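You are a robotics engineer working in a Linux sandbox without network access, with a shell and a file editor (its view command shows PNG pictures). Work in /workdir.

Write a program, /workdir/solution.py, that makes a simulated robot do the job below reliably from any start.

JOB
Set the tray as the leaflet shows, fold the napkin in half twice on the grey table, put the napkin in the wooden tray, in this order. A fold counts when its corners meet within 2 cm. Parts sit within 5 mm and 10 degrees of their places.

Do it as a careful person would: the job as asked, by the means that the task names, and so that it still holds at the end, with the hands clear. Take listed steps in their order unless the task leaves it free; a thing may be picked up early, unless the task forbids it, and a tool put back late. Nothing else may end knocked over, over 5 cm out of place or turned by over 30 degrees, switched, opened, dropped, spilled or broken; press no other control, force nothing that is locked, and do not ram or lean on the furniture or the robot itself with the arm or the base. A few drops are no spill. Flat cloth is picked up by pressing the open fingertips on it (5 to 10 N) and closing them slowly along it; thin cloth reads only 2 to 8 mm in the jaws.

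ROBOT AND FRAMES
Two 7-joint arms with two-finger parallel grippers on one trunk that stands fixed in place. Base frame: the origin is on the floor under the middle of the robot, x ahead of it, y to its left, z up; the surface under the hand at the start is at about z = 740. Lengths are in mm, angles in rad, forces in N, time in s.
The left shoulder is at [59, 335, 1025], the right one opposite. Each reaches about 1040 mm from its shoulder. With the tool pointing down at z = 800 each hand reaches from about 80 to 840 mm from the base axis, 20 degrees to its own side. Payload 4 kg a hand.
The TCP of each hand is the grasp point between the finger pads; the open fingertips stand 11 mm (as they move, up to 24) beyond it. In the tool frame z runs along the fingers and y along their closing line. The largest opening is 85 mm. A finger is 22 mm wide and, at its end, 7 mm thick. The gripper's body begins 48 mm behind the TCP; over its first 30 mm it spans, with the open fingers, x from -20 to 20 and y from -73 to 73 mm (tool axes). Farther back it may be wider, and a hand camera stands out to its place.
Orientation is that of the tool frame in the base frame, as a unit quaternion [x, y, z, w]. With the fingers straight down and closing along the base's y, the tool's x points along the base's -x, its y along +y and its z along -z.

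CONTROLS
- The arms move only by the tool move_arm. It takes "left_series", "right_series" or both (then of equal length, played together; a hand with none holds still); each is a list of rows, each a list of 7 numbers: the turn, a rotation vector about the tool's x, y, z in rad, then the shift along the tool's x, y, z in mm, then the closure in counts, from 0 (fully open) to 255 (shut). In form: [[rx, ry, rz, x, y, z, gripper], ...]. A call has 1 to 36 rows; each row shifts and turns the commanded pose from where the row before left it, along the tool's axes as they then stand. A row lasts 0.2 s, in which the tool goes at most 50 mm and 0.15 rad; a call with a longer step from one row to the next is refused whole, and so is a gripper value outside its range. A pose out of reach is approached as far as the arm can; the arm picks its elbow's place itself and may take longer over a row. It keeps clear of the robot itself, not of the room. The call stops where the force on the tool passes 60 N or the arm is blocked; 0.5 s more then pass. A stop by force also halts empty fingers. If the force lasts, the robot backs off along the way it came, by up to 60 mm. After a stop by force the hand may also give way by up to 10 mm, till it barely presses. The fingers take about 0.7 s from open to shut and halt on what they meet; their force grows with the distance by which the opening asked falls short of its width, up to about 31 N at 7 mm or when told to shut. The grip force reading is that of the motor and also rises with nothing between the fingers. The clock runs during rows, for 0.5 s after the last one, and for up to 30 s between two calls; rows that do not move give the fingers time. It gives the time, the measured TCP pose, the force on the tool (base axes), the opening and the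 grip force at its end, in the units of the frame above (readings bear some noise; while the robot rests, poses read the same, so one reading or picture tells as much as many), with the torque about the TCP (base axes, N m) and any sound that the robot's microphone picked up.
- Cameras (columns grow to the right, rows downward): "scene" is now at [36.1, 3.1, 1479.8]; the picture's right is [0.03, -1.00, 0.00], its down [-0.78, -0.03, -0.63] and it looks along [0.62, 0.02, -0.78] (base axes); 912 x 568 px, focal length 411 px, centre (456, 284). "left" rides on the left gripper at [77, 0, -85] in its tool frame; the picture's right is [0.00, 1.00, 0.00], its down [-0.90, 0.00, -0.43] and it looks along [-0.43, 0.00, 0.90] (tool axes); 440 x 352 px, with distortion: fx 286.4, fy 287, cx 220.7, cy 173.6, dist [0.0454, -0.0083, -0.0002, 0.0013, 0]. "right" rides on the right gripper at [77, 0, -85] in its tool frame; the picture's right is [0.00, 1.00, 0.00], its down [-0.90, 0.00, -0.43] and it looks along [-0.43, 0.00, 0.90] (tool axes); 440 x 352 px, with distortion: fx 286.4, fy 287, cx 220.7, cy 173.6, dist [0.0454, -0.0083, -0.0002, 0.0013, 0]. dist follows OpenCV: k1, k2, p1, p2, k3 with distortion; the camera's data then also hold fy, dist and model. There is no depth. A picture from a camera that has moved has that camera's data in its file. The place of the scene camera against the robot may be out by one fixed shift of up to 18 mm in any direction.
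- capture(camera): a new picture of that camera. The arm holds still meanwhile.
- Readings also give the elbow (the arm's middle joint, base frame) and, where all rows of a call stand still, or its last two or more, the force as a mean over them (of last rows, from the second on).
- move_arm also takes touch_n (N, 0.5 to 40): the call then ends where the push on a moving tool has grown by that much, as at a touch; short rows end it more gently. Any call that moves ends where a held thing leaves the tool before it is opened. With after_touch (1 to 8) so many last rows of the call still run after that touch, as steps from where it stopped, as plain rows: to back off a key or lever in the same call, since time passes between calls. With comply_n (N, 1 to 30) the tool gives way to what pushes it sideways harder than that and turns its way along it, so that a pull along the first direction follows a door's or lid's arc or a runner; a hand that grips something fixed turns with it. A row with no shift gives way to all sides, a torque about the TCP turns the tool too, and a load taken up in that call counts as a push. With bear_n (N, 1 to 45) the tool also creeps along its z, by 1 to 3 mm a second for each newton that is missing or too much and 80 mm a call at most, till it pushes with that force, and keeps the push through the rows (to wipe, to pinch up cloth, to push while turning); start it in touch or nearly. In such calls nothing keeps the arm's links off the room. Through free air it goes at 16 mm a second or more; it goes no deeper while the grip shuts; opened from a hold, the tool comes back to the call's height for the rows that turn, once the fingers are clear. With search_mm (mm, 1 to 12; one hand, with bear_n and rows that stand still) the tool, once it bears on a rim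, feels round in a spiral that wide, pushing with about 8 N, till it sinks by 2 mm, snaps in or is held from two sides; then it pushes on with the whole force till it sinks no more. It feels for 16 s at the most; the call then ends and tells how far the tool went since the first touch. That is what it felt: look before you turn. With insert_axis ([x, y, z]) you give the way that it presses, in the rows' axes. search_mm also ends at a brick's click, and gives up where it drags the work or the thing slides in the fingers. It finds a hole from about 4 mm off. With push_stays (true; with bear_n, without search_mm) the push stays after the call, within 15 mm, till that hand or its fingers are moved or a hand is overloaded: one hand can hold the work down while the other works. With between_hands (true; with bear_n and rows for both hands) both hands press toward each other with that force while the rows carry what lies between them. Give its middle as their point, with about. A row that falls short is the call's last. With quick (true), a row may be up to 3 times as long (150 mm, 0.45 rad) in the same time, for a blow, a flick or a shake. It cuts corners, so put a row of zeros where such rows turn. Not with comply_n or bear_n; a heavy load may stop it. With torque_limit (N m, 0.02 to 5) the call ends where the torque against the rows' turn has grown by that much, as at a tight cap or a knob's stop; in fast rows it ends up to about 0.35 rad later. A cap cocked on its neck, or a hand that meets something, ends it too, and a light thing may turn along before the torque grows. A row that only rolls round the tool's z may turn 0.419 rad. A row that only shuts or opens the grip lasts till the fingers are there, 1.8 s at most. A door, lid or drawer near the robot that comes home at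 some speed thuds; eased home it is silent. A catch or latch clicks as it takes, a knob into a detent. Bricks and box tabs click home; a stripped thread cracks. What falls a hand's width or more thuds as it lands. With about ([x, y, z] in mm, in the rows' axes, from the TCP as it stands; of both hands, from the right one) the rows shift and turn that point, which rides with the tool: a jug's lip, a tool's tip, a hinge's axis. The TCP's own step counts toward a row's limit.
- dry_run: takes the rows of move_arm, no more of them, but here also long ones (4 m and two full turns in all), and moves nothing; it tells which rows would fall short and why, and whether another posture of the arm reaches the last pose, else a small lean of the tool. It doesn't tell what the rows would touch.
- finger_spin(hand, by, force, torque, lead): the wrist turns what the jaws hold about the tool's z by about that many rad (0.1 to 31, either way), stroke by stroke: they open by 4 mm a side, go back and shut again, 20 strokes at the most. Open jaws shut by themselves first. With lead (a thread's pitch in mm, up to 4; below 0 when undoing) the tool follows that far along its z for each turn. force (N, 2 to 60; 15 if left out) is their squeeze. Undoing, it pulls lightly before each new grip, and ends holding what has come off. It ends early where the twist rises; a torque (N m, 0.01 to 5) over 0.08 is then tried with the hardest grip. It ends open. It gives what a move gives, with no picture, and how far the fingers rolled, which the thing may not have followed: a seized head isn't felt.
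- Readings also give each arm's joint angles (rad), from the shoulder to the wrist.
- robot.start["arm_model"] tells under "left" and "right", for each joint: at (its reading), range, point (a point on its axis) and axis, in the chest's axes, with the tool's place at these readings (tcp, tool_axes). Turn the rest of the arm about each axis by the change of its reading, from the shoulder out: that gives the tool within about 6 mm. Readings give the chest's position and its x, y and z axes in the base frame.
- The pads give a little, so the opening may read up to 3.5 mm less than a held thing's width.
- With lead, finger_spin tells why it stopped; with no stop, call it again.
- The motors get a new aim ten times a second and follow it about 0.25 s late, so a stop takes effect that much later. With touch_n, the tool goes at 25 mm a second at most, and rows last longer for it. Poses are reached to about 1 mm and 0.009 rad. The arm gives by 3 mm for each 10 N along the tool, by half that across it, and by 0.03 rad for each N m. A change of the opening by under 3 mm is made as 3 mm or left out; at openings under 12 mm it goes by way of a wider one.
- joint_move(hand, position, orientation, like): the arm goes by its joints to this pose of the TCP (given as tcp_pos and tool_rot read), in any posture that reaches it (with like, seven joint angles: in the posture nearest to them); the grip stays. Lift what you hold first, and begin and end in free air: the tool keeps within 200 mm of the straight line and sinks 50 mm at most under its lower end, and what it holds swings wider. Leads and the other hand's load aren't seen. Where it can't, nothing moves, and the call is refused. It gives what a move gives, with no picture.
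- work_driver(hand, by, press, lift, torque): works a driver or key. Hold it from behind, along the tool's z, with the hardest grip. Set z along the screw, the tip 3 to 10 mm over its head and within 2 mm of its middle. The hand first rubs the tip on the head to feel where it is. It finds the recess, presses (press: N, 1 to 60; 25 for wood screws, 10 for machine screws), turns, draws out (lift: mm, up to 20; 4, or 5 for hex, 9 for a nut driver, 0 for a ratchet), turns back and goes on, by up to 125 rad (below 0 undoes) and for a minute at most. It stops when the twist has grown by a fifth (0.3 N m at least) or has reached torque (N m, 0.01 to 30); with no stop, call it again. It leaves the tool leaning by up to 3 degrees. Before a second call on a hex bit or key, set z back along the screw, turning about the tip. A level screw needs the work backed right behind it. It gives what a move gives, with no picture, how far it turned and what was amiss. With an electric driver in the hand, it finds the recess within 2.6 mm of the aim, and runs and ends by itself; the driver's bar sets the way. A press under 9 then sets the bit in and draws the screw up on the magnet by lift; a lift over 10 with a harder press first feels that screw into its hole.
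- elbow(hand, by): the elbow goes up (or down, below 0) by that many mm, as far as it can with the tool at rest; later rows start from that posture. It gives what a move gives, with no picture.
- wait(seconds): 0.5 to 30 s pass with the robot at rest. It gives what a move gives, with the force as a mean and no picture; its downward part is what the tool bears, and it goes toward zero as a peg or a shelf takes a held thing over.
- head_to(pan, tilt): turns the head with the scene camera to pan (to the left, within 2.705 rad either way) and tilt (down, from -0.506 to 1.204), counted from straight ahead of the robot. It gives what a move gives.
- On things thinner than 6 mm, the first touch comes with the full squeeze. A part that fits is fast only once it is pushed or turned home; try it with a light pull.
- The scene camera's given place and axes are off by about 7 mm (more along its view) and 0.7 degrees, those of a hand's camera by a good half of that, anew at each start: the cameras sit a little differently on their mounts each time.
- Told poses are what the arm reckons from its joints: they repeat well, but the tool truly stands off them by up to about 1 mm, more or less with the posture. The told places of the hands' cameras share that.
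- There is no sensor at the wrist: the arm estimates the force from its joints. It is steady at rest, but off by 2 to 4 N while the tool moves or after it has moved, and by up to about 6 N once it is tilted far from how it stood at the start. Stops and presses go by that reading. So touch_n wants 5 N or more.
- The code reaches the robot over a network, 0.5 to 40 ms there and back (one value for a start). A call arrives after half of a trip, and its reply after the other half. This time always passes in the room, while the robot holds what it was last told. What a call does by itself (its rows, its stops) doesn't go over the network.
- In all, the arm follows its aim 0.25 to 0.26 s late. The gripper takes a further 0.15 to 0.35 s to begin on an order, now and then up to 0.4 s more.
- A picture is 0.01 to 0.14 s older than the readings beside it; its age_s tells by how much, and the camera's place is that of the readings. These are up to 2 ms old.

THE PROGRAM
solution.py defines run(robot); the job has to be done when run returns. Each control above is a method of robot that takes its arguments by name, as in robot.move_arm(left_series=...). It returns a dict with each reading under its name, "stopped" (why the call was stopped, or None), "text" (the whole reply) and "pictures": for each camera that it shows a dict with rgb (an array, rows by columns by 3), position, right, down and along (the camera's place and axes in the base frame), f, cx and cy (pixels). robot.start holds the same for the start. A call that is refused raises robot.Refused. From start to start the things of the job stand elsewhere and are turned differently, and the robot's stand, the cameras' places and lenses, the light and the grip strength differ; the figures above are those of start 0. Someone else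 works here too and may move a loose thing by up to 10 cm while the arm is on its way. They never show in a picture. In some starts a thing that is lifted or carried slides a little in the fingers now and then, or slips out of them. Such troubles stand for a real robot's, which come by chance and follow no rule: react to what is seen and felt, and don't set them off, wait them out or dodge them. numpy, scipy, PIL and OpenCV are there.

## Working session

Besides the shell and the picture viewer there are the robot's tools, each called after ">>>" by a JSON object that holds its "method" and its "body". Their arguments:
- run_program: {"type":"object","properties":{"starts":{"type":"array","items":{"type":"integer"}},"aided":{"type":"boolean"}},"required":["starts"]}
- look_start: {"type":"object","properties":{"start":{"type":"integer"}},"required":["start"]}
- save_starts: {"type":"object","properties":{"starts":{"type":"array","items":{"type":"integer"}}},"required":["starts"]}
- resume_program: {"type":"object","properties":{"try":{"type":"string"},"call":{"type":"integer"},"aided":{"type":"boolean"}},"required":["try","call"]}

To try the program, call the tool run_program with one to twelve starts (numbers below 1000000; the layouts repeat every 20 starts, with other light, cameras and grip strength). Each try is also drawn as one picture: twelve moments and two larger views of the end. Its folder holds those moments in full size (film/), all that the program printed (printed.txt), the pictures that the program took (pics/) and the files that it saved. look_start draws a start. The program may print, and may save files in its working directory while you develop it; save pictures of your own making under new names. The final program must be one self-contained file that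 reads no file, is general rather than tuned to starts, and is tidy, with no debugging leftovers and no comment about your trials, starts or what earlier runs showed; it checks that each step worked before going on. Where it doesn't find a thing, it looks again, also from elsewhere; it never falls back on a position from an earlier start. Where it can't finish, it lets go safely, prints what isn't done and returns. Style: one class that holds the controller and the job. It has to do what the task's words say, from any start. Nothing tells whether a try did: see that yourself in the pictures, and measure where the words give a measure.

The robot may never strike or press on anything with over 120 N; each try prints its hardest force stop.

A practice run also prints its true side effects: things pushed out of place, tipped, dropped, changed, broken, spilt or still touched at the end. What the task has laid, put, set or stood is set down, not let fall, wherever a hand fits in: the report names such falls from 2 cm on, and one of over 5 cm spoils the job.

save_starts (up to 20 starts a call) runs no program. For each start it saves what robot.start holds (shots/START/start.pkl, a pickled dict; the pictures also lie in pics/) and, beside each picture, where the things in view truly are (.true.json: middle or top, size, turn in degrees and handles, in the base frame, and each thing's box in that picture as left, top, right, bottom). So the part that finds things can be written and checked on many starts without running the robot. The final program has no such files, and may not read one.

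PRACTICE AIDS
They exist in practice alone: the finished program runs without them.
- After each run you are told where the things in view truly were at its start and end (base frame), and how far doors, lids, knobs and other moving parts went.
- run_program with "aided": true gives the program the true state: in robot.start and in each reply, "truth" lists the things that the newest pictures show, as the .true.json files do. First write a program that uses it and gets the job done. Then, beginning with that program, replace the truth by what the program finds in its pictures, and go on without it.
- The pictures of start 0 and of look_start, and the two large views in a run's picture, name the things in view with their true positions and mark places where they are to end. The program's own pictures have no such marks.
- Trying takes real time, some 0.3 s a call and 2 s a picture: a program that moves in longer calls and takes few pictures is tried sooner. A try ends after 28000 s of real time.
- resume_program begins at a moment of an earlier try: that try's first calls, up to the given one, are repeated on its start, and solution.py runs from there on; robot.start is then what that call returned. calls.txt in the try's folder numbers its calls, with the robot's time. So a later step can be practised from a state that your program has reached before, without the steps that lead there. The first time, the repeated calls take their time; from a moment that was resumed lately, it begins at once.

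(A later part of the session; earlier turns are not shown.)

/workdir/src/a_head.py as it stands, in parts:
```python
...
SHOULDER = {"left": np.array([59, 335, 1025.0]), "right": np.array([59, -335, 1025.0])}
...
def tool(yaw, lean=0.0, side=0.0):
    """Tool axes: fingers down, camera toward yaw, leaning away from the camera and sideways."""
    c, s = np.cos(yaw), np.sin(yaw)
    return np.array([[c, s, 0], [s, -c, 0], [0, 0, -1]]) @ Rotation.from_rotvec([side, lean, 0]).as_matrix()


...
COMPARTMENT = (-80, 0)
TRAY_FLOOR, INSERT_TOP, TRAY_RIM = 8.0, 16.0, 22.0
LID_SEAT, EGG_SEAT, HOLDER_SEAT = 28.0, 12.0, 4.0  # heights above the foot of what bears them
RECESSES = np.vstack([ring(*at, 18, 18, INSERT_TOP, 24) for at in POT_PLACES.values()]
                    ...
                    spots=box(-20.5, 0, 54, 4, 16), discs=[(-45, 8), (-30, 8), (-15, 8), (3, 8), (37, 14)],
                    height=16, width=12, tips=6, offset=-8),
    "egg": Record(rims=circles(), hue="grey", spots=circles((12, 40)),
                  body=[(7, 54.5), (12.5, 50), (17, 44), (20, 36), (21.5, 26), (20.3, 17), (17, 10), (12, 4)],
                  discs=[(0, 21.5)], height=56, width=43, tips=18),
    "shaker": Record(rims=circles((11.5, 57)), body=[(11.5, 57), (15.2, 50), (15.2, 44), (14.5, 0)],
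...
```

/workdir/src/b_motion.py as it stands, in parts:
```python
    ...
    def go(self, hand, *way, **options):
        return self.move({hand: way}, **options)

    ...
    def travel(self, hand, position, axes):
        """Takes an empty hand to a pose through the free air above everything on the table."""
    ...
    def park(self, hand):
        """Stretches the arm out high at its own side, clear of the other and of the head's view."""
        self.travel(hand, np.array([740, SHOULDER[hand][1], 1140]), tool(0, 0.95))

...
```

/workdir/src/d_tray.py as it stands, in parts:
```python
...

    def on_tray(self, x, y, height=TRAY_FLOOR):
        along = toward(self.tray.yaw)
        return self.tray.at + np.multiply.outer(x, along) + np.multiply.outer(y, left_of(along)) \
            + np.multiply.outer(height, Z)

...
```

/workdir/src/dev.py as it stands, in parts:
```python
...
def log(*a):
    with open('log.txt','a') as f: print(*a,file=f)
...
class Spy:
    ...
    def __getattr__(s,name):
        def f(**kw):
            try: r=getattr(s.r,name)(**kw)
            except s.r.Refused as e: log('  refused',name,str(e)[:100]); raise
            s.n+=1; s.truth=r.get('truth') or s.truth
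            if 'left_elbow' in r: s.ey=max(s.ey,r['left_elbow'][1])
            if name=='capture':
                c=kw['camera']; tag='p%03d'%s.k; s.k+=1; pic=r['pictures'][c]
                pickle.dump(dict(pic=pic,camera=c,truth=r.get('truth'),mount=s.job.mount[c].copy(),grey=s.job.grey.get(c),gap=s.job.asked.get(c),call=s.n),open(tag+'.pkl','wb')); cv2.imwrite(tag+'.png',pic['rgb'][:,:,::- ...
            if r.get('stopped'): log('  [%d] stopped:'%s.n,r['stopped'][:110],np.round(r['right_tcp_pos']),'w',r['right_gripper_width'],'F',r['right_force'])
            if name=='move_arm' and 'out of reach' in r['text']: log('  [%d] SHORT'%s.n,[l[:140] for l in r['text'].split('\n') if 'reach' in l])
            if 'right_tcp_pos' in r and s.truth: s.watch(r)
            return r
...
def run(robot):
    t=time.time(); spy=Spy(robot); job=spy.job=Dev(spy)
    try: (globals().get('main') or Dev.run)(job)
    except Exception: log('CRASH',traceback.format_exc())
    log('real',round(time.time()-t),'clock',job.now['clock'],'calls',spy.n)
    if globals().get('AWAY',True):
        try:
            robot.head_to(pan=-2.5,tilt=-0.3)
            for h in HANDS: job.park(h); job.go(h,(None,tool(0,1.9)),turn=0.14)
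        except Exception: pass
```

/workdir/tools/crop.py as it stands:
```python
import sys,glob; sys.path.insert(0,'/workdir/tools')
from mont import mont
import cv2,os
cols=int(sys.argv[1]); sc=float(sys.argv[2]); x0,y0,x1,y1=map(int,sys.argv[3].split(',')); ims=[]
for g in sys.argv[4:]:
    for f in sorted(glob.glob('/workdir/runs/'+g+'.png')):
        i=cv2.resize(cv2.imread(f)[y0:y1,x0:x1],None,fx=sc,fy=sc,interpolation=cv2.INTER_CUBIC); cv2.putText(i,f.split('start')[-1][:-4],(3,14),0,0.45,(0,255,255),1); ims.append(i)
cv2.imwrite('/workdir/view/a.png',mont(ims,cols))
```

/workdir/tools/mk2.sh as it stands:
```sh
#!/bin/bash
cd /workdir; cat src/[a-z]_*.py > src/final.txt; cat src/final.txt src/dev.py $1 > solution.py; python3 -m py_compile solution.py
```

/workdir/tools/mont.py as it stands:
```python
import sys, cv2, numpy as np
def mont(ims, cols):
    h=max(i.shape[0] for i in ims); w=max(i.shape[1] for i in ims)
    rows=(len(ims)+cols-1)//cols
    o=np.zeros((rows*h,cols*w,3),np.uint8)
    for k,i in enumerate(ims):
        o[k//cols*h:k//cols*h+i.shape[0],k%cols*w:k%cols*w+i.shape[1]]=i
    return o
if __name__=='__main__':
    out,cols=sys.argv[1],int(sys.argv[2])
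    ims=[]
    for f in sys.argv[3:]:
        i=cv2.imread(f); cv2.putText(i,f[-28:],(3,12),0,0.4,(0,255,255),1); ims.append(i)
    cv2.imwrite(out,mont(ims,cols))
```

>>> {"method": "run_program", "body": {"starts": [132,135,122], "aided": true}}

```text
start 132: the program ran to its end; ended at 333 s after 188 calls; force stops 0; side effects: none; picture: runs/031_start132/film.png
truly, at the start (base frame, mm): breakfast tray middle [616.0, -148.0, 751.0], turned -91.0 degrees; egg cup middle [341.0, -107.0, 758.0], turned 84.0 degrees; boiled egg middle [366.0, 189.0, 768.0], turned 38.0 degrees; egg cup middle [444.0, -159.0, 758.0], turned 91.0 degrees; boiled egg middle [440.0, -83.0, 772.0], turned 96.0 degrees; egg spoon middle [404.0, -214.0, 748.0], turned -88.0 degrees; egg spoon middle [410.0, -295.0, 748.0], turned -116.0 degrees; salt pot middle [348.0, -380.0, 768.0], turned -77.0 degrees; pepper pot middle [404.0, -379.0, 768.0], turned -15.0 degrees; mustard pot middle [536.0, -391.0, 757.0], turned 106.0 degrees; mustard lid middle [374.0, 94.0, 754.0], turned 9.0 degrees; napkin middle [592.0, 283.0, 740.0], its own corners [[413.0, 415.0, 741.0], [460.0, 116.0, 741.0], [761.0, 157.0, 741.0], [714.0, 456.0, 741.0]], 100% lying open; grey table top [647.0, 34.0, 740.0], turned 90.0 degrees; wooden tray top [618.0, -68.0, 748.0], turned -91.0 degrees; pulp holder middle [436.0, -46.0, 749.0], turned 96.0 degrees; breakfast leaflet middle [883.0, -157.0, 873.0], turned -90.0 degrees
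truly, at the end (base frame, mm): breakfast tray middle [616.0, -148.0, 751.0], turned -91.0 degrees; egg cup middle [616.0, -210.0, 770.0], turned 54.0 degrees; boiled egg middle [615.0, -210.0, 796.0], turned -10.0 degrees; egg cup middle [543.0, -209.0, 770.0], turned 47.0 degrees; boiled egg middle [542.0, -210.0, 796.0], turned 77.0 degrees; mustard lid middle [688.0, -300.0, 793.0], turned -43.0 degrees; napkin middle [592.0, 283.0, 740.0], its own corners [[413.0, 415.0, 741.0], [460.0, 116.0, 741.0], [761.0, 157.0, 741.0], [714.0, 456.0, 741.0]], 100% lying open; grey table top [647.0, 34.0, 740.0], turned 90.0 degrees; wooden tray top [618.0, -68.0, 748.0], turned -91.0 degrees; breakfast leaflet middle [883.0, -157.0, 873.0], turned -90.0 degrees

start 135: the program ran to its end; ended at 341 s after 189 calls; force stops 0; side effects: none; picture: runs/031_start135/film.png
truly, at the start (base frame, mm): breakfast tray middle [598.0, -92.0, 751.0], turned -87.0 degrees; egg cup middle [389.0, -93.0, 758.0], turned 67.0 degrees; boiled egg middle [389.0, 59.0, 772.0], turned 88.0 degrees; egg cup middle [349.0, -324.0, 758.0], turned -102.0 degrees; boiled egg middle [387.0, -15.0, 772.0], turned 88.0 degrees; egg spoon middle [399.0, -179.0, 748.0], turned -98.0 degrees; egg spoon middle [316.0, -219.0, 748.0], turned 178.0 degrees; salt pot middle [597.0, -337.0, 768.0], turned 112.0 degrees; pepper pot middle [376.0, -244.0, 768.0], turned 87.0 degrees; mustard pot middle [433.0, -279.0, 757.0], turned -72.0 degrees; mustard lid middle [333.0, 150.0, 754.0], turned -107.0 degrees; napkin middle [551.0, 303.0, 740.0], its own corners [[372.0, 435.0, 741.0], [419.0, 136.0, 741.0], [720.0, 177.0, 741.0], [673.0, 476.0, 741.0]], 100% lying open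; grey table top [647.0, 84.0, 740.0], turned 90.0 degrees; wooden tray top [594.0, -12.0, 748.0], turned -87.0 degrees; pulp holder middle [388.0, 22.0, 749.0], turned 88.0 degrees; breakfast leaflet middle [868.0, -110.0, 873.0], turned -91.0 degrees
truly, at the end (base frame, mm): breakfast tray middle [598.0, -92.0, 751.0], turned -87.0 degrees; boiled egg middle [602.0, -154.0, 796.0], turned 54.0 degrees; boiled egg middle [529.0, -158.0, 796.0], turned 61.0 degrees; napkin middle [551.0, 303.0, 740.0], its own corners [[372.0, 435.0, 741.0], [419.0, 136.0, 741.0], [720.0, 177.0, 741.0], [673.0, 476.0, 741.0]], 100% lying open; grey table top [647.0, 84.0, 740.0], turned 90.0 degrees; wooden tray top [595.0, -12.0, 748.0], turned -87.0 degrees; breakfast leaflet middle [868.0, -110.0, 873.0], turned -91.0 degrees

start 122: the program ran to its end; ended at 356 s after 189 calls; force stops 0; side effects: none; picture: runs/031_start122/film.png
truly, at the start (base frame, mm): breakfast tray middle [723.0, -246.0, 751.0], turned 87.0 degrees; egg cup middle [459.0, -159.0, 758.0], turned 90.0 degrees; boiled egg middle [490.0, -4.0, 772.0], turned 68.0 degrees; egg cup middle [531.0, -153.0, 758.0], turned 90.0 degrees; boiled egg middle [662.0, 8.0, 768.0], turned 123.0 degrees; egg spoon middle [497.0, -217.0, 748.0], turned -89.0 degrees; egg spoon middle [479.0, -279.0, 748.0], turned -95.0 degrees; salt pot middle [550.0, -377.0, 768.0], turned 169.0 degrees; pepper pot middle [434.0, -357.0, 768.0], turned 46.0 degrees; mustard pot middle [491.0, -345.0, 757.0], turned 95.0 degrees; mustard lid middle [473.0, 147.0, 754.0], turned 60.0 degrees; napkin middle [712.0, 258.0, 740.0], its own corners [[587.0, 441.0, 741.0], [533.0, 143.0, 741.0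], [830.0, 83.0, 741.0], [885.0, 381.0, 741.0]], 100% lying open; grey table top [747.0, 34.0, 740.0], turned 90.0 degrees; wooden tray top [719.0, -326.0, 748.0], turned 87.0 degrees; pulp holder middle [476.0, -38.0, 749.0], turned 68.0 degrees
truly, at the end (base frame, mm): breakfast tray middle [723.0, -246.0, 751.0], turned 87.0 degrees; boiled egg middle [801.0, -187.0, 796.0], turned 43.0 degrees; boiled egg middle [725.0, -182.0, 796.0], turned 115.0 degrees; mustard lid middle [654.0, -89.0, 793.0], turned 34.0 degrees; napkin middle [712.0, 258.0, 740.0], its own corners [[587.0, 441.0, 741.0], [533.0, 143.0, 741.0], [830.0, 83.0, 741.0], [885.0, 381.0, 741.0]], 100% lying open; grey table top [747.0, 34.0, 740.0], turned 90.0 degrees; breakfast leaflet middle [983.0, -125.0, 873.0], turned -89.0 degrees
```

```bash
cd /workdir; cut -c1-230 runs/031_start132/log.txt; grep -vE "sight|plan|fit n" runs/031_start122/log.txt | cut -c1-200; cat runs/031_*/printed.txt; python3 tools/crop.py 3 1.2 0,0,440,352 '031_*/p04[5-6]'
```

```text
spot breakfast tray s0.61 e(5.9,-3.8) 0.1d front 299.0
close breakfast tray s0.74 e(-0.6,0.5) -0.4d
  fit n 980 breakfast tray s0.74 e(1.2,-0.0) -0.1d [ 0.8 -2.4 -1. ] [-0.02  0.05 -0.16]
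light pepper s0.59 e(1.5,-0.5) -0.83
light salt s0.52 e(-0.3,0.1) -0.33
parts pepper s0.59 e(1.5,-0.5); salt s0.52 e(-0.3,0.1); cup s0.67 e(2.1,0.9); cup s0.65 e(1.0,0.5); mustard s0.61 e(0.3,0.5); mustard lid s0.55 e(1.8,0.4); spoon s0.74 e(1.5,-1.1) -1.0d; spoon s0.76 e(1.8,-1.2) -1.4d; boiled egg s
[44] mustard pot
  plan [-0.13 -0.  ] 0.0
  sight p16 mustard s0.66 e(1.8,-0.8)
  fit n 68 breakfast tray s0.74 e(0.9,-0.4) -0.0d
  [55] stopped: stopped in row 8 (right hand): the force on the tool changed by as much as was asked; the commanded pose now l [ 692. -300.  793.] w 34.5 F [0.2, -0.9, 1.0]
  release ([752.0, 786.0], 0) w 34.5 Fz 1.0
  sight p18 mustard s0.55 e(-0.2,-0.2)
SET mustard pot off [-2.6 -0.2] z [752.0, 786.0] tilt 0
[58] pepper pot
  plan [-0.13 -0.  ] 0.9
  sight p19 pepper s0.52 e(1.8,-0.8)
  fit n 81 breakfast tray s0.74 e(1.4,0.0) -0.3d
  [68] stopped: stopped in row 9 (right hand): the force on the tool changed by as much as was asked; the commanded pose now l [ 695. -250.  805.] w 29.6 F [-0.9, 0.0, 1.0]
  release ([752.0, 809.0], 0) w 29.6 Fz 1.0
  sight p21 pepper s0.63 e(0.7,-0.4)
SET pepper pot off [-0.6 -1.3] z [752.0, 809.0] tilt 0
[71] salt pot
  plan [-0.13 -0.  ] 0.75
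  sight p22 salt s0.56 e(0.5,0.1)
  fit n 39 breakfast tray s0.74 e(0.8,-0.0) -0.4d
  [81] stopped: stopped in row 8 (right hand): the force on the tool changed by as much as was asked; the commanded pose now l [ 694. -200.  805.] w 30.0 F [-1.4, -0.7, 1.5]
  release ([752.0, 809.0], 0) w 30.0 Fz 1.5
  sight p24 salt s0.65 e(0.7,-0.4)
SET salt pot off [-1.  -0.1] z [752.0, 809.0] tilt 0
[84] mustard lid
  plan [ 0.9 -0. ] 0.0
  sight p25 mustard lid s0.39 e(1.0,-0.1)
  fit n 50 breakfast tray s0.74 e(0.4,0.5) -0.0d
  release ([779.0, 807.0], 0) w 13.7 Fz 4.4
  sight p27 mustard lid s0.52 e(0.7,-0.4)
SET mustard lid off [-1.8  0.2] z [779.0, 807.0] tilt 0
[98] egg cup
  plan [ 0.75 -0.  ] 0.15
  sight p28 cup s0.61 e(1.5,0.9)
  [106] SLIDE cup [-1. -0. 24.  0.] -> [-1. -1. 25.  5.] at [616.0, -209.0, 859.0] w 45.6
  fit n 74 breakfast tray s0.74 e(0.6,-0.2) 0.0d
  [109] stopped: stopped in row 9 (right hand): the force on the tool changed by as much as was asked; the commanded pose now l [ 618. -211.  796.] w 45.6 F [0.6, -0.7, 0.3]
  release ([751.0, 792.0], 5) w 45.6 Fz 0.3
  [110] SLIDE cup [-2. -1. 24.  5.] -> [-2. -1. 26.  0.] at [616.0, -210.0, 770.0] w 56.4
  sight p30 cup s0.57 e(-0.8,0.1)
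SET egg cup off [-1.8  0.2] z [752.0, 788.0] tilt 0
[112] egg cup
  plan [ 0.9 -0. ] 0.15
  sight p31 cup s0.57 e(1.0,0.6)
  fit n 91 breakfast tray s0.74 e(0.9,-0.3) -0.1d
  [123] stopped: stopped in row 9 (right hand): the force on the tool changed by as much as was asked; the commanded pose now l [ 544. -209.  794.] w 46.8 F [-0.8, 1.2, -0.1]
  release ([752.0, 788.0], 0) w 46.8 Fz -0.1
  sight p33 cup s0.66 e(0.1,-0.5)
SET egg cup off [-0.9 -0.1] z [752.0, 788.0] tilt 0
[126] egg
  plan [ 1.05 -0.  ] 0.15
  sight p34 boiled egg s0.65 e(0.5,0.7)
  fit n 70 breakfast tray s0.74 e(-0.1,-0.2) 0.1d
  [137] stopped: stopped in row 6 (right hand): the force on the tool changed by as much as was asked; the commanded pose now l [ 615. -210.  811.] w 42.0 F [0.5, -0.1, 2.5]
  release ([771.0, 827.0], 1) w 42.0 Fz 2.5
  [138] SLIDE egg [-1.  0. 12.  1.] -> [ 0.  0. 15.  2.] at [615.0, -210.0, 796.0] w 50.8
  sight p36 boiled egg s0.64 e(-1.5,0.0)
SET egg off [-0.2 -0.1] z [767.0, 825.0] tilt 2
[140] egg
  plan [ 0.6 -0. ] 0.3
  sight p37 boiled egg s0.68 e(0.7,0.8)
  fit n 74 breakfast tray s0.74 e(1.3,-0.3) -0.0d
  [151] stopped: stopped in row 8 (right hand): the force on the tool changed by as much as was asked; the commanded pose now l [ 543. -209.  811.] w 42.4 F [0.4, -0.3, 0.3]
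  release ([770.0, 826.0], 0) w 42.4 Fz 0.3
  sight p39 boiled egg s0.63 e(-1.2,-0.2)
SET egg off [-1.1 -0.5] z [767.0, 825.0] tilt 1
[154] spoon
  plan [-0.47 -0.05] -0.02
  sight p40 spoon s0.73 e(0.6,-0.5) -0.6d
  fit n 61 breakfast tray s0.74 e(0.8,-0.3) -0.0d
  [165] stopped: stopped in row 9 (right hand): the force on the tool changed by as much as was asked; the commanded pose now l [ 575. -265.  785.] w 12.7 F [-0.6, -0.2, 1.1]
  release ([752.0, 768.0], 0) w 12.7 Fz 1.1
  sight p42 spoon s0.69 e(0.2,-1.3) -1.0d
SET spoon off [-1.   0.7] z [752.0, 768.0] tilt 0
[168] spoon
  plan [ 0.01 -0.  ] -0.02
  sight p43 spoon s0.71 e(1.5,-0.7) -0.9d
  fit n 60 breakfast tray s0.74 e(0.5,0.0) 0.2d
  [179] stopped: stopped in row 9 (right hand): the force on the tool changed by as much as was asked; the commanded pose now l [ 574. -305.  784.] w 12.7 F [1.3, 1.3, -0.5]
  release ([752.0, 768.0], 0) w 12.7 Fz -0.5
  sight p45 spoon s0.71 e(-0.5,-0.1) 0.9d
SET spoon off [-1.4  0.5] z [752.0, 768.0] tilt 0
real 429 clock 319.8 calls 182
spot breakfast tray s0.57 e(-17.6,17.8) -0.9d front 381.0
close breakfast tray s0.63 e(1.5,3.4) -0.1d
light salt s0.64 e(1.3,-0.2) -0.28
light pepper s0.53 e(1.8,-0.5) -0.84
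parts pepper s0.53 e(1.8,-0.5); salt s0.64 e(1.3,-0.2); cup s0.59 e(1.1,0.2); cup s0.57 e(1.3,-0.2); mustard s0.61 e(1.1,-0.9); mustard lid s0.51 e(1.1,0.3); spoon s0.73 e(1.7,-2.3) -0.8d; spoon s0.72
[44] mustard pot
  [55] stopped: stopped in row 9 (right hand): the force on the tool changed by as much as was asked; the commanded pose now l [654. -91. 793.] w 34.5 F [-0.1, -0.3, 0.7]
  release ([752.0, 786.0], 0) w 34.5 Fz 0.7
SET mustard pot off [-0.5 -0.8] z [752.0, 786.0] tilt 0
[58] pepper pot
  [68] stopped: stopped in row 9 (right hand): the force on the tool changed by as much as was asked; the commanded pose now l [ 653. -141.  805.] w 29.5 F [-0.5, -0.6, 0.4]
  release ([752.0, 809.0], 0) w 29.5 Fz 0.4
SET pepper pot off [ 0.6 -1.5] z [752.0, 809.0] tilt 0
[71] salt pot
  [81] stopped: stopped in row 9 (right hand): the force on the tool changed by as much as was asked; the commanded pose now l [ 649. -190.  805.] w 30.0 F [0.8, -0.3, 1.5]
  release ([752.0, 809.0], 0) w 30.0 Fz 1.5
SET salt pot off [ 1.4 -0.8] z [752.0, 809.0] tilt 0
[84] mustard lid
  release ([779.0, 807.0], 0) w 13.5 Fz 3.7
SET mustard lid off [-0.3 -0.8] z [779.0, 807.0] tilt 0
[98] egg cup
  release ([752.0, 788.0], 0) w 46.0 Fz 3.9
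SET egg cup off [ 0.1 -0.3] z [752.0, 788.0] tilt 0
[112] egg cup
  [123] stopped: stopped in row 7 (right hand): the force on the tool changed by as much as was asked; the commanded pose now l [ 796. -187.  804.] w 47.2 F [0.1, -0.3, -0.4]
  release ([752.0, 789.0], 1) w 47.2 Fz -0.4
SET egg cup off [-1.9 -0.7] z [752.0, 788.0] tilt 0
[126] egg
  [137] stopped: stopped in row 9 (right hand): the force on the tool changed by as much as was asked; the commanded pose now l [ 724. -182.  810.] w 42.0 F [0.4, 0.8, 0.5]
  release ([768.0, 825.0], 1) w 42.0 Fz 0.5
SET egg off [1.3 0.2] z [768.0, 824.0] tilt 0
[140] egg
  [151] stopped: stopped in row 8 (right hand): the force on the tool changed by as much as was asked; the commanded pose now l [ 798. -187.  812.] w 42.5 F [0.2, 0.3, -0.4]
  [151] MOVED egg cup [[797.0, -188.0, 770.0], [725.0, -183.0, 770.0]] -> [ 800. -187.  770.] tcp [ 798. -187.  812.]
  release ([770.0, 826.0], 0) w 42.5 Fz -0.4
SET egg off [ 0.2 -0.4] z [768.0, 824.0] tilt 1
[154] spoon
  [165] stopped: stopped in row 9 (right hand): the force on the tool changed by as much as was asked; the commanded pose now l [ 768. -129.  784.] w 12.8 F [-0.4, 0.7, 0.8]
  release ([752.0, 768.0], 0) w 12.8 Fz 0.8
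SET spoon off [ 0.8 -0. ] z [752.0, 768.0] tilt 0
[168] spoon
  release ([752.0, 768.0], 0) w 12.8 Fz 4.5
SET spoon off [ 2.3 -0.1] z [752.0, 768.0] tilt 0
real 460 clock 338.7 calls 183
```

View /workdir/view/a.png

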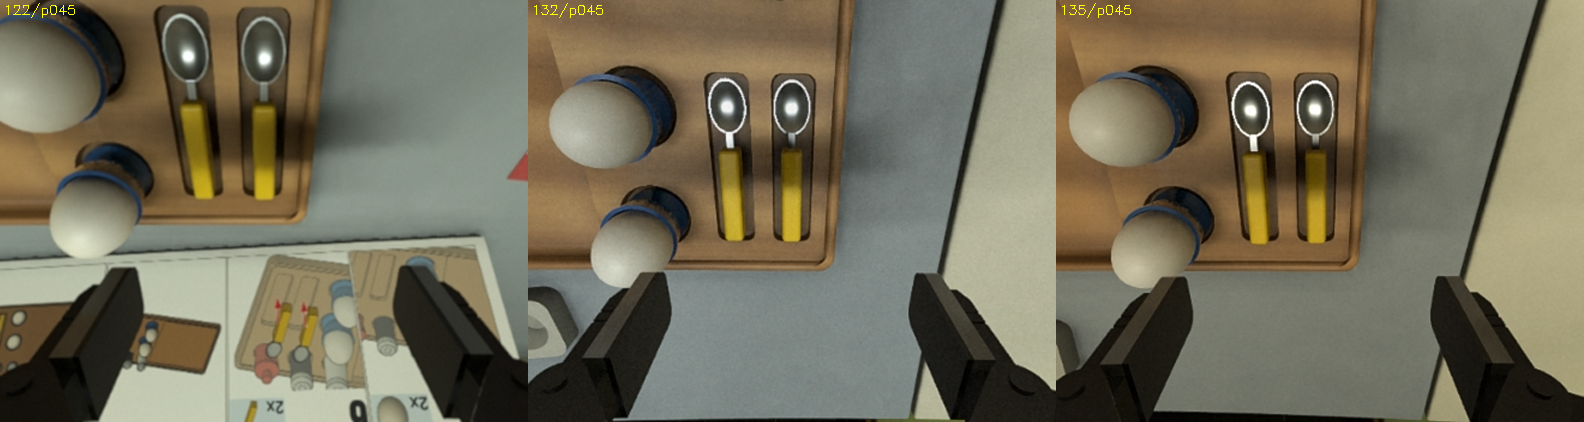

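```bash
cd /workdir; python3 - <<'E'
import re
p='src/a_head.py'; s=open(p).read()
s=s.replace("TRAY_FLOOR, INSERT_TOP, TRAY_RIM = 8.0, 16.0, 22.0","TRAY_FLOOR, RECESS_FLOOR, INSERT_TOP, TRAY_RIM = 8.0, 12.0, 16.0, 22.0").replace("= 28.0, 12.0, 4.0","= 27.0, 16.0, 4.0")
s=s.replace("height=16, width=12, tips=6","height=16, width=12, tips=5").replace("width=43, tips=18","width=43, tips=16")
open(p,'w').write(s)
p='src/d_tray.py'; s=open(p).read(); s=s.replace("def on_tray(self, x, y, height=TRAY_FLOOR)","def on_tray(self, x, y, height=RECESS_FLOOR)"); open(p,'w').write(s)
p='src/dev.py'; s=open(p).read(); s=s.replace("r['stopped'][:110]","r['stopped'][11:70]").replace("job.park(h); job.go(h,(None,tool(0,1.9)),turn=0.14)","job.travel(h,np.array([700,SHOULDER[h][1]*.8,1350]),tool(0,2.2))"); open(p,'w').write(s)
E
tools/mk2.sh; cat > tools/tl.sh <<'E'
#!/bin/bash
for d in /workdir/runs/$1_*; do echo "== ${d##*start} $(grep -c ^SET $d/log.txt) set; $(grep ^real $d/log.txt) $(cat $d/printed.txt | head -3)"; grep -E "${2:-SLIDE|MOVED|SEEK|found|CRASH|Error|SHORT|refused|left the}" $d/log.txt | cut -c1-170; done
E
chmod +x tools/tl.sh
```

```text
(no output)
```

>>> {"method": "run_program", "body": {"starts": [140,141,143,144,145,146,147,148,149,150,157,159], "aided": true}}

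```text
start 140: the program ran to its end; ended at 316 s after 173 calls; force stops 0; side effects: none; picture: runs/032_start140/film.png
truly, at the start (base frame, mm): breakfast tray middle [717.0, -252.0, 751.0], turned 100.0 degrees; egg cup middle [463.0, -140.0, 758.0], turned 90.0 degrees; boiled egg middle [499.0, 12.0, 772.0], turned 90.0 degrees; egg cup middle [531.0, -153.0, 758.0], turned 90.0 degrees; boiled egg middle [499.0, -62.0, 772.0], turned 90.0 degrees; egg spoon middle [493.0, -227.0, 748.0], turned -84.0 degrees; egg spoon middle [472.0, -289.0, 748.0], turned 102.0 degrees; salt pot middle [469.0, -373.0, 768.0], turned -24.0 degrees; pepper pot middle [415.0, -359.0, 768.0], turned 13.0 degrees; mustard pot middle [536.0, -370.0, 757.0], turned -4.0 degrees; mustard lid middle [480.0, 159.0, 754.0], turned 70.0 degrees; napkin middle [710.0, 268.0, 740.0], its own corners [[528.0, 395.0, 741.0], [582.0, 97.0, 741.0], [882.0, 146.0, 741.0], [827.0, 444.0, 741.0]], 100% lying open; grey table top [747.0, 34.0, 740.0], turned 90.0 degrees; wooden tray top [731.0, -330.0, 748.0], turned 100.0 degrees; pulp holder middle [499.0, -25.0, 749.0], turned 90.0 degrees
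truly, at the end (base frame, mm): breakfast tray middle [717.0, -252.0, 751.0], turned 100.0 degrees; egg cup middle [777.0, -177.0, 770.0], turned 73.0 degrees; boiled egg middle [777.0, -178.0, 796.0], turned 63.0 degrees; egg cup middle [704.0, -191.0, 770.0], turned 82.0 degrees; boiled egg middle [704.0, -191.0, 796.0], turned 54.0 degrees; mustard lid middle [614.0, -119.0, 793.0], turned 35.0 degrees; napkin middle [710.0, 268.0, 740.0], its own corners [[528.0, 395.0, 741.0], [582.0, 97.0, 741.0], [882.0, 146.0, 741.0], [827.0, 444.0, 741.0]], 100% lying open; grey table top [747.0, 34.0, 740.0], turned 90.0 degrees
Not done: the spoon is out of reach

start 141: the program ran to its end; ended at 293 s after 158 calls; force stops 0; side effects: none; picture: runs/032_start141/film.png
truly, at the start (base frame, mm): breakfast tray middle [617.0, -150.0, 751.0], turned -84.0 degrees; egg cup middle [313.0, -157.0, 758.0], turned -179.0 degrees; boiled egg middle [379.0, 13.0, 772.0], turned 82.0 degrees; egg cup middle [415.0, -150.0, 758.0], turned -52.0 degrees; boiled egg middle [375.0, 215.0, 768.0], turned -179.0 degrees; egg spoon middle [311.0, -405.0, 748.0], turned 0.0 degrees; egg spoon middle [369.0, -254.0, 748.0], turned 91.0 degrees; salt pot middle [442.0, -372.0, 768.0], turned -102.0 degrees; pepper pot middle [362.0, -354.0, 768.0], turned 79.0 degrees; mustard pot middle [426.0, -319.0, 757.0], turned 95.0 degrees; mustard lid middle [357.0, 143.0, 754.0], turned -23.0 degrees; napkin middle [594.0, 258.0, 740.0], its own corners [[428.0, 405.0, 741.0], [447.0, 103.0, 741.0], [750.0, 117.0, 741.0], [731.0, 419.0, 741.0]], 100% lying open; grey table top [647.0, 34.0, 740.0], turned 90.0 degrees; wooden tray top [608.0, -70.0, 748.0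], turned -84.0 degrees; pulp holder middle [374.0, -24.0, 749.0], turned 82.0 degrees; breakfast leaflet middle [876.0, -166.0, 873.0], turned -90.0 degrees
truly, at the end (base frame, mm): breakfast tray middle [617.0, -150.0, 751.0], turned -84.0 degrees; napkin middle [594.0, 258.0, 740.0], its own corners [[428.0, 405.0, 741.0], [447.0, 103.0, 741.0], [750.0, 117.0, 741.0], [731.0, 419.0, 741.0]], 100% lying open; grey table top [647.0, 34.0, 740.0], turned 90.0 degrees; wooden tray top [608.0, -70.0, 748.0], turned -84.0 degrees
Not done: the spoon is out of reach

start 143: the program ran to its end; ended at 350 s after 188 calls; force stops 0; side effects: none; picture: runs/032_start143/film.png
truly, at the start (base frame, mm): breakfast tray middle [603.0, -129.0, 751.0], turned -91.0 degrees; egg cup middle [537.0, -404.0, 758.0], turned 169.0 degrees; boiled egg middle [355.0, 156.0, 768.0], turned 179.0 degrees; egg cup middle [406.0, -152.0, 758.0], turned 102.0 degrees; boiled egg middle [369.0, -68.0, 772.0], turned 92.0 degrees; egg spoon middle [354.0, -217.0, 748.0], turned 82.0 degrees; egg spoon middle [395.0, -265.0, 748.0], turned -88.0 degrees; salt pot middle [369.0, -375.0, 768.0], turned -112.0 degrees; pepper pot middle [370.0, -316.0, 768.0], turned -131.0 degrees; mustard pot middle [435.0, -346.0, 757.0], turned -53.0 degrees; mustard lid middle [302.0, 86.0, 754.0], turned -159.0 degrees; napkin middle [601.0, 273.0, 740.0], its own corners [[424.0, 407.0, 741.0], [466.0, 108.0, 741.0], [768.0, 144.0, 741.0], [726.0, 443.0, 741.0]], 100% lying open; grey table top [647.0, 34.0, 740.0], turned 90.0 degrees; wooden tray top [604.0, -49.0, 748.0], turned -91.0 degrees; pulp holder middle [368.0, -31.0, 749.0], turned 92.0 degrees
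truly, at the end (base frame, mm): breakfast tray middle [603.0, -129.0, 751.0], turned -91.0 degrees; napkin middle [601.0, 273.0, 740.0], its own corners [[424.0, 407.0, 741.0], [466.0, 108.0, 741.0], [768.0, 144.0, 741.0], [726.0, 443.0, 741.0]], 100% lying open; grey table top [647.0, 34.0, 740.0], turned 90.0 degrees; wooden tray top [604.0, -49.0, 748.0], turned -91.0 degrees

start 144: the program ran to its end; ended at 368 s after 210 calls; force stops 0; side effects: none; picture: runs/032_start144/film.png
truly, at the start (base frame, mm): breakfast tray middle [572.0, -165.0, 751.0], turned -84.0 degrees; egg cup middle [310.0, -127.0, 758.0], turned 23.0 degrees; boiled egg middle [369.0, 46.0, 772.0], turned 89.0 degrees; egg cup middle [399.0, -145.0, 758.0], turned 91.0 degrees; boiled egg middle [289.0, 62.0, 768.0], turned -154.0 degrees; egg spoon middle [369.0, -223.0, 748.0], turned -90.0 degrees; egg spoon middle [355.0, -280.0, 748.0], turned -89.0 degrees; salt pot middle [351.0, -337.0, 768.0], turned 45.0 degrees; pepper pot middle [273.0, -414.0, 768.0], turned 68.0 degrees; mustard pot middle [371.0, -397.0, 757.0], turned 17.0 degrees; mustard lid middle [305.0, 192.0, 754.0], turned 4.0 degrees; napkin middle [570.0, 256.0, 740.0], its own corners [[405.0, 405.0, 741.0], [421.0, 103.0, 741.0], [725.0, 113.0, 741.0], [709.0, 415.0, 741.0]], 100% lying open; grey table top [597.0, 34.0, 740.0], turned 90.0 degrees; wooden tray top [564.0, -86.0, 748.0], turned -84.0 degrees; pulp holder middle [368.0, 9.0, 749.0], turned 89.0 degrees; breakfast leaflet middle [828.0, -180.0, 873.0], turned -91.0 degrees
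truly, at the end (base frame, mm): breakfast tray middle [572.0, -165.0, 751.0], turned -84.0 degrees; napkin middle [570.0, 256.0, 740.0], its own corners [[405.0, 405.0, 741.0], [421.0, 103.0, 741.0], [725.0, 113.0, 741.0], [709.0, 415.0, 741.0]], 100% lying open; grey table top [597.0, 34.0, 740.0], turned 90.0 degrees; wooden tray top [564.0, -86.0, 748.0], turned -84.0 degrees

start 145: the program ran to its end; ended at 342 s after 188 calls; force stops 0; side effects: none; picture: runs/032_start145/film.png
truly, at the start (base frame, mm): breakfast tray middle [644.0, -90.0, 751.0], turned 87.0 degrees; egg cup middle [410.0, -52.0, 758.0], turned 84.0 degrees; boiled egg middle [449.0, 97.0, 772.0], turned 69.0 degrees; egg cup middle [481.0, -54.0, 758.0], turned 90.0 degrees; boiled egg middle [412.0, 276.0, 768.0], turned -155.0 degrees; egg spoon middle [445.0, -116.0, 748.0], turned -92.0 degrees; egg spoon middle [436.0, -166.0, 748.0], turned -96.0 degrees; salt pot middle [449.0, -222.0, 768.0], turned 5.0 degrees; pepper pot middle [387.0, -270.0, 768.0], turned -178.0 degrees; mustard pot middle [452.0, -294.0, 757.0], turned -106.0 degrees; mustard lid middle [411.0, 200.0, 754.0], turned -10.0 degrees; napkin middle [635.0, 379.0, 740.0], its own corners [[461.0, 516.0, 741.0], [497.0, 216.0, 741.0], [799.0, 247.0, 741.0], [763.0, 547.0, 741.0]], 100% lying open; grey table top [697.0, 134.0, 740.0], turned 90.0 degrees; wooden tray top [640.0, -170.0, 748.0], turned 87.0 degrees; pulp holder middle [436.0, 62.0, 749.0], turned 69.0 degrees; breakfast leaflet middle [914.0, 35.0, 873.0], turned -93.0 degrees
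truly, at the end (base frame, mm): breakfast tray middle [644.0, -90.0, 751.0], turned 87.0 degrees; boiled egg middle [718.0, -31.0, 796.0], turned 41.0 degrees; boiled egg middle [644.0, -29.0, 796.0], turned 171.0 degrees; mustard lid middle [572.0, 64.0, 793.0], turned -37.0 degrees; napkin middle [635.0, 379.0, 740.0], its own corners [[461.0, 516.0, 741.0], [497.0, 216.0, 741.0], [799.0, 247.0, 741.0], [763.0, 547.0, 741.0]], 100% lying open; grey table top [697.0, 134.0, 740.0], turned 90.0 degrees

start 146: the program ran to its end; ended at 342 s after 188 calls; force stops 0; side effects: none; picture: runs/032_start146/film.png
truly, at the start (base frame, mm): breakfast tray middle [580.0, -93.0, 751.0], turned 93.0 degrees; egg cup middle [398.0, -15.0, 758.0], turned 114.0 degrees; boiled egg middle [313.0, 108.0, 772.0], turned 85.0 degrees; egg cup middle [374.0, -98.0, 758.0], turned 99.0 degrees; boiled egg middle [306.0, 34.0, 772.0], turned 85.0 degrees; egg spoon middle [320.0, -165.0, 748.0], turned -84.0 degrees; egg spoon middle [323.0, -381.0, 748.0], turned 171.0 degrees; salt pot middle [334.0, -277.0, 768.0], turned -170.0 degrees; pepper pot middle [419.0, -211.0, 768.0], turned -90.0 degrees; mustard pot middle [393.0, -312.0, 757.0], turned 60.0 degrees; mustard lid middle [308.0, 180.0, 754.0], turned -77.0 degrees; napkin middle [512.0, 347.0, 740.0], its own corners [[354.0, 503.0, 741.0], [357.0, 200.0, 741.0], [661.0, 197.0, 741.0], [658.0, 500.0, 741.0]], 100% lying open; grey table top [597.0, 84.0, 740.0], turned 90.0 degrees; wooden tray top [584.0, -173.0, 748.0], turned 93.0 degrees; pulp holder middle [310.0, 71.0, 749.0], turned 85.0 degrees
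truly, at the end (base frame, mm): breakfast tray middle [580.0, -93.0, 751.0], turned 93.0 degrees; egg cup middle [574.0, -31.0, 770.0], turned 105.0 degrees; napkin middle [512.0, 347.0, 740.0], its own corners [[354.0, 503.0, 741.0], [357.0, 200.0, 741.0], [661.0, 197.0, 741.0], [658.0, 500.0, 741.0]], 100% lying open; grey table top [597.0, 84.0, 740.0], turned 90.0 degrees

start 147: the program ran to its end; ended at 387 s after 218 calls; force stops 0; side effects: none; picture: runs/032_start147/film.png
truly, at the start (base frame, mm): breakfast tray middle [738.0, -137.0, 751.0], turned -88.0 degrees; egg cup middle [564.0, -81.0, 758.0], turned 61.0 degrees; boiled egg middle [480.0, 39.0, 772.0], turned 93.0 degrees; egg cup middle [471.0, -121.0, 758.0], turned 69.0 degrees; boiled egg middle [484.0, -35.0, 772.0], turned 93.0 degrees; egg spoon middle [493.0, -193.0, 748.0], turned -94.0 degrees; egg spoon middle [516.0, -247.0, 748.0], turned -89.0 degrees; salt pot middle [565.0, -369.0, 768.0], turned -133.0 degrees; pepper pot middle [497.0, -316.0, 768.0], turned 82.0 degrees; mustard pot middle [500.0, -376.0, 757.0], turned -2.0 degrees; mustard lid middle [459.0, 127.0, 754.0], turned -15.0 degrees; napkin middle [715.0, 256.0, 740.0], its own corners [[585.0, 436.0, 741.0], [538.0, 137.0, 741.0], [838.0, 84.0, 741.0], [884.0, 383.0, 741.0]], 100% lying open; grey table top [747.0, 34.0, 740.0], turned 90.0 degrees; wooden tray top [736.0, -57.0, 748.0], turned -88.0 degrees; pulp holder middle [482.0, 2.0, 749.0], turned 93.0 degrees
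truly, at the end (base frame, mm): breakfast tray middle [739.0, -137.0, 751.0], turned -88.0 degrees; egg cup middle [743.0, -198.0, 770.0], turned 44.0 degrees; boiled egg middle [669.0, -201.0, 796.0], turned 54.0 degrees; boiled egg middle [743.0, -199.0, 796.0], turned 66.0 degrees; mustard lid middle [824.0, -285.0, 793.0], turned -67.0 degrees; napkin middle [715.0, 256.0, 740.0], its own corners [[585.0, 436.0, 741.0], [538.0, 137.0, 741.0], [838.0, 84.0, 741.0], [884.0, 383.0, 741.0]], 100% lying open; grey table top [747.0, 34.0, 740.0], turned 90.0 degrees

start 148: the program ran to its end; ended at 352 s after 188 calls; force stops 0; side effects: none; picture: runs/032_start148/film.png
truly, at the start (base frame, mm): breakfast tray middle [635.0, -83.0, 751.0], turned -87.0 degrees; egg cup middle [359.0, -103.0, 758.0], turned 90.0 degrees; boiled egg middle [372.0, 47.0, 772.0], turned 110.0 degrees; egg cup middle [437.0, -108.0, 758.0], turned 85.0 degrees; boiled egg middle [397.0, -23.0, 772.0], turned 110.0 degrees; egg spoon middle [410.0, -165.0, 748.0], turned -93.0 degrees; egg spoon middle [346.0, -247.0, 748.0], turned 22.0 degrees; salt pot middle [433.0, -264.0, 768.0], turned 97.0 degrees; pepper pot middle [520.0, -342.0, 768.0], turned -120.0 degrees; mustard pot middle [360.0, -338.0, 757.0], turned -166.0 degrees; mustard lid middle [342.0, 256.0, 754.0], turned -36.0 degrees; napkin middle [562.0, 340.0, 740.0], its own corners [[389.0, 479.0, 741.0], [422.0, 179.0, 741.0], [725.0, 207.0, 741.0], [691.0, 507.0, 741.0]], 100% lying open; grey table top [647.0, 84.0, 740.0], turned 90.0 degrees; wooden tray top [630.0, -3.0, 748.0], turned -87.0 degrees; pulp holder middle [385.0, 12.0, 749.0], turned 110.0 degrees; breakfast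 leaflet middle [876.0, -116.0, 873.0], turned -90.0 degrees
truly, at the end (base frame, mm): breakfast tray middle [635.0, -83.0, 751.0], turned -87.0 degrees; boiled egg middle [639.0, -146.0, 796.0], turned 64.0 degrees; boiled egg middle [566.0, -150.0, 796.0], turned 85.0 degrees; napkin middle [562.0, 340.0, 740.0], its own corners [[389.0, 479.0, 741.0], [422.0, 179.0, 741.0], [725.0, 207.0, 741.0], [691.0, 507.0, 741.0]], 100% lying open; grey table top [647.0, 84.0, 740.0], turned 90.0 degrees; wooden tray top [630.0, -3.0, 748.0], turned -87.0 degrees

start 149: the program ran to its end; ended at 340 s after 188 calls; force stops 0; side effects: none; picture: runs/032_start149/film.png
truly, at the start (base frame, mm): breakfast tray middle [732.0, -153.0, 751.0], turned -92.0 degrees; egg cup middle [449.0, -112.0, 758.0], turned -99.0 degrees; boiled egg middle [538.0, 18.0, 772.0], turned 94.0 degrees; egg cup middle [558.0, -134.0, 758.0], turned 99.0 degrees; boiled egg middle [543.0, -56.0, 772.0], turned 94.0 degrees; egg spoon middle [519.0, -205.0, 748.0], turned -99.0 degrees; egg spoon middle [494.0, -260.0, 748.0], turned -90.0 degrees; salt pot middle [466.0, -349.0, 768.0], turned -73.0 degrees; pepper pot middle [473.0, -405.0, 768.0], turned -174.0 degrees; mustard pot middle [570.0, -339.0, 757.0], turned -60.0 degrees; mustard lid middle [474.0, 97.0, 754.0], turned -102.0 degrees; napkin middle [697.0, 264.0, 740.0], its own corners [[605.0, 465.0, 741.0], [501.0, 181.0, 741.0], [784.0, 72.0, 741.0], [887.0, 356.0, 741.0]], 100% lying open; grey table top [747.0, 34.0, 740.0], turned 90.0 degrees; wooden tray top [735.0, -73.0, 748.0], turned -92.0 degrees; pulp holder middle [541.0, -19.0, 749.0], turned 94.0 degrees
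truly, at the end (base frame, mm): breakfast tray middle [732.0, -153.0, 751.0], turned -92.0 degrees; egg cup middle [730.0, -215.0, 770.0], turned -117.0 degrees; boiled egg middle [730.0, -215.0, 796.0], turned 53.0 degrees; egg cup middle [658.0, -211.0, 770.0], turned 49.0 degrees; boiled egg middle [656.0, -212.0, 796.0], turned 79.0 degrees; mustard lid middle [805.0, -306.0, 793.0], turned -145.0 degrees; napkin middle [697.0, 264.0, 740.0], its own corners [[605.0, 465.0, 741.0], [501.0, 181.0, 741.0], [784.0, 72.0, 741.0], [887.0, 356.0, 741.0]], 100% lying open; grey table top [747.0, 34.0, 740.0], turned 90.0 degrees; wooden tray top [735.0, -73.0, 748.0], turned -92.0 degrees

start 150: the program ran to its end; ended at 332 s after 188 calls; force stops 0; side effects: none; picture: runs/032_start150/film.png
truly, at the start (base frame, mm): breakfast tray middle [565.0, -252.0, 751.0], turned -87.0 degrees; egg cup middle [305.0, -129.0, 758.0], turned 85.0 degrees; boiled egg middle [323.0, 38.0, 772.0], turned 117.0 degrees; egg cup middle [389.0, -147.0, 758.0], turned 82.0 degrees; boiled egg middle [357.0, -28.0, 772.0], turned 117.0 degrees; egg spoon middle [323.0, -211.0, 748.0], turned -97.0 degrees; egg spoon middle [324.0, -263.0, 748.0], turned -89.0 degrees; salt pot middle [266.0, -346.0, 768.0], turned 148.0 degrees; pepper pot middle [339.0, -336.0, 768.0], turned -153.0 degrees; mustard pot middle [394.0, -398.0, 757.0], turned 138.0 degrees; mustard lid middle [491.0, 25.0, 754.0], turned -176.0 degrees; napkin middle [532.0, 280.0, 740.0], its own corners [[361.0, 422.0, 741.0], [390.0, 121.0, 741.0], [693.0, 144.0, 741.0], [664.0, 445.0, 741.0]], 100% lying open; grey table top [597.0, 34.0, 740.0], turned 90.0 degrees; wooden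 tray top [561.0, -172.0, 748.0], turned -87.0 degrees; pulp holder middle [340.0, 5.0, 749.0], turned 117.0 degrees; breakfast leaflet middle [830.0, -83.0, 873.0], turned -91.0 degrees
truly, at the end (base frame, mm): breakfast tray middle [565.0, -252.0, 751.0], turned -87.0 degrees; mustard lid middle [651.0, -398.0, 793.0], turned 133.0 degrees; napkin middle [532.0, 280.0, 740.0], its own corners [[361.0, 422.0, 741.0], [390.0, 121.0, 741.0], [693.0, 144.0, 741.0], [664.0, 445.0, 741.0]], 100% lying open; grey table top [597.0, 34.0, 740.0], turned 90.0 degrees

start 157: the program ran to its end; ended at 337 s after 188 calls; force stops 0; side effects: none; picture: runs/032_start157/film.png
truly, at the start (base frame, mm): breakfast tray middle [722.0, -145.0, 751.0], turned -88.0 degrees; egg cup middle [541.0, -78.0, 758.0], turned 63.0 degrees; boiled egg middle [456.0, 61.0, 772.0], turned 94.0 degrees; egg cup middle [485.0, -376.0, 758.0], turned -67.0 degrees; boiled egg middle [460.0, -91.0, 768.0], turned -125.0 degrees; egg spoon middle [511.0, -180.0, 748.0], turned -95.0 degrees; egg spoon middle [528.0, -271.0, 748.0], turned -102.0 degrees; salt pot middle [555.0, -339.0, 768.0], turned 70.0 degrees; pepper pot middle [441.0, -313.0, 768.0], turned 86.0 degrees; mustard pot middle [671.0, -387.0, 757.0], turned 81.0 degrees; mustard lid middle [459.0, 150.0, 754.0], turned -66.0 degrees; napkin middle [691.0, 238.0, 740.0], its own corners [[545.0, 406.0, 741.0], [525.0, 104.0, 741.0], [828.0, 78.0, 741.0], [848.0, 379.0, 741.0]], 100% lying open; grey table top [747.0, 34.0, 740.0], turned 90.0 degrees; wooden tray top [719.0, -65.0, 748.0], turned -88.0 degrees; pulp holder middle [458.0, 24.0, 749.0], turned 94.0 degrees
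truly, at the end (base frame, mm): breakfast tray middle [722.0, -145.0, 751.0], turned -88.0 degrees; egg cup middle [725.0, -208.0, 770.0], turned 51.0 degrees; boiled egg middle [650.0, -209.0, 796.0], turned 59.0 degrees; boiled egg middle [725.0, -207.0, 796.0], turned -155.0 degrees; mustard lid middle [805.0, -294.0, 793.0], turned -117.0 degrees; napkin middle [691.0, 238.0, 740.0], its own corners [[545.0, 406.0, 741.0], [525.0, 104.0, 741.0], [828.0, 78.0, 741.0], [848.0, 379.0, 741.0]], 100% lying open; grey table top [747.0, 34.0, 740.0], turned 90.0 degrees; wooden tray top [719.0, -65.0, 748.0], turned -88.0 degrees

start 159: the program ran to its end; ended at 344 s after 188 calls; force stops 0; side effects: none; picture: runs/032_start159/film.png
truly, at the start (base frame, mm): breakfast tray middle [723.0, -129.0, 751.0], turned -90.0 degrees; egg cup middle [469.0, -70.0, 758.0], turned 69.0 degrees; boiled egg middle [472.0, 190.0, 768.0], turned 94.0 degrees; egg cup middle [554.0, -150.0, 758.0], turned 64.0 degrees; boiled egg middle [552.0, -62.0, 772.0], turned 93.0 degrees; egg spoon middle [475.0, -221.0, 748.0], turned -92.0 degrees; egg spoon middle [649.0, -410.0, 748.0], turned -166.0 degrees; salt pot middle [530.0, -282.0, 768.0], turned 95.0 degrees; pepper pot middle [465.0, -319.0, 768.0], turned -1.0 degrees; mustard pot middle [528.0, -342.0, 757.0], turned 144.0 degrees; mustard lid middle [474.0, 105.0, 754.0], turned 82.0 degrees; napkin middle [706.0, 262.0, 740.0], its own corners [[578.0, 443.0, 741.0], [528.0, 145.0, 741.0], [827.0, 89.0, 741.0], [877.0, 387.0, 741.0]], 100% lying open; grey table top [747.0, 34.0, 740.0], turned 90.0 degrees; wooden tray top [724.0, -49.0, 748.0], turned -90.0 degrees; pulp holder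 middle [550.0, -25.0, 749.0], turned 93.0 degrees
truly, at the end (base frame, mm): breakfast tray middle [723.0, -129.0, 751.0], turned -90.0 degrees; egg cup middle [724.0, -191.0, 770.0], turned 51.0 degrees; boiled egg middle [724.0, -192.0, 796.0], turned 53.0 degrees; boiled egg middle [651.0, -190.0, 796.0], turned 86.0 degrees; mustard lid middle [801.0, -280.0, 793.0], turned 41.0 degrees; napkin middle [706.0, 262.0, 740.0], its own corners [[578.0, 443.0, 741.0], [528.0, 145.0, 741.0], [827.0, 89.0, 741.0], [877.0, 387.0, 741.0]], 100% lying open; grey table top [747.0, 34.0, 740.0], turned 90.0 degrees
```

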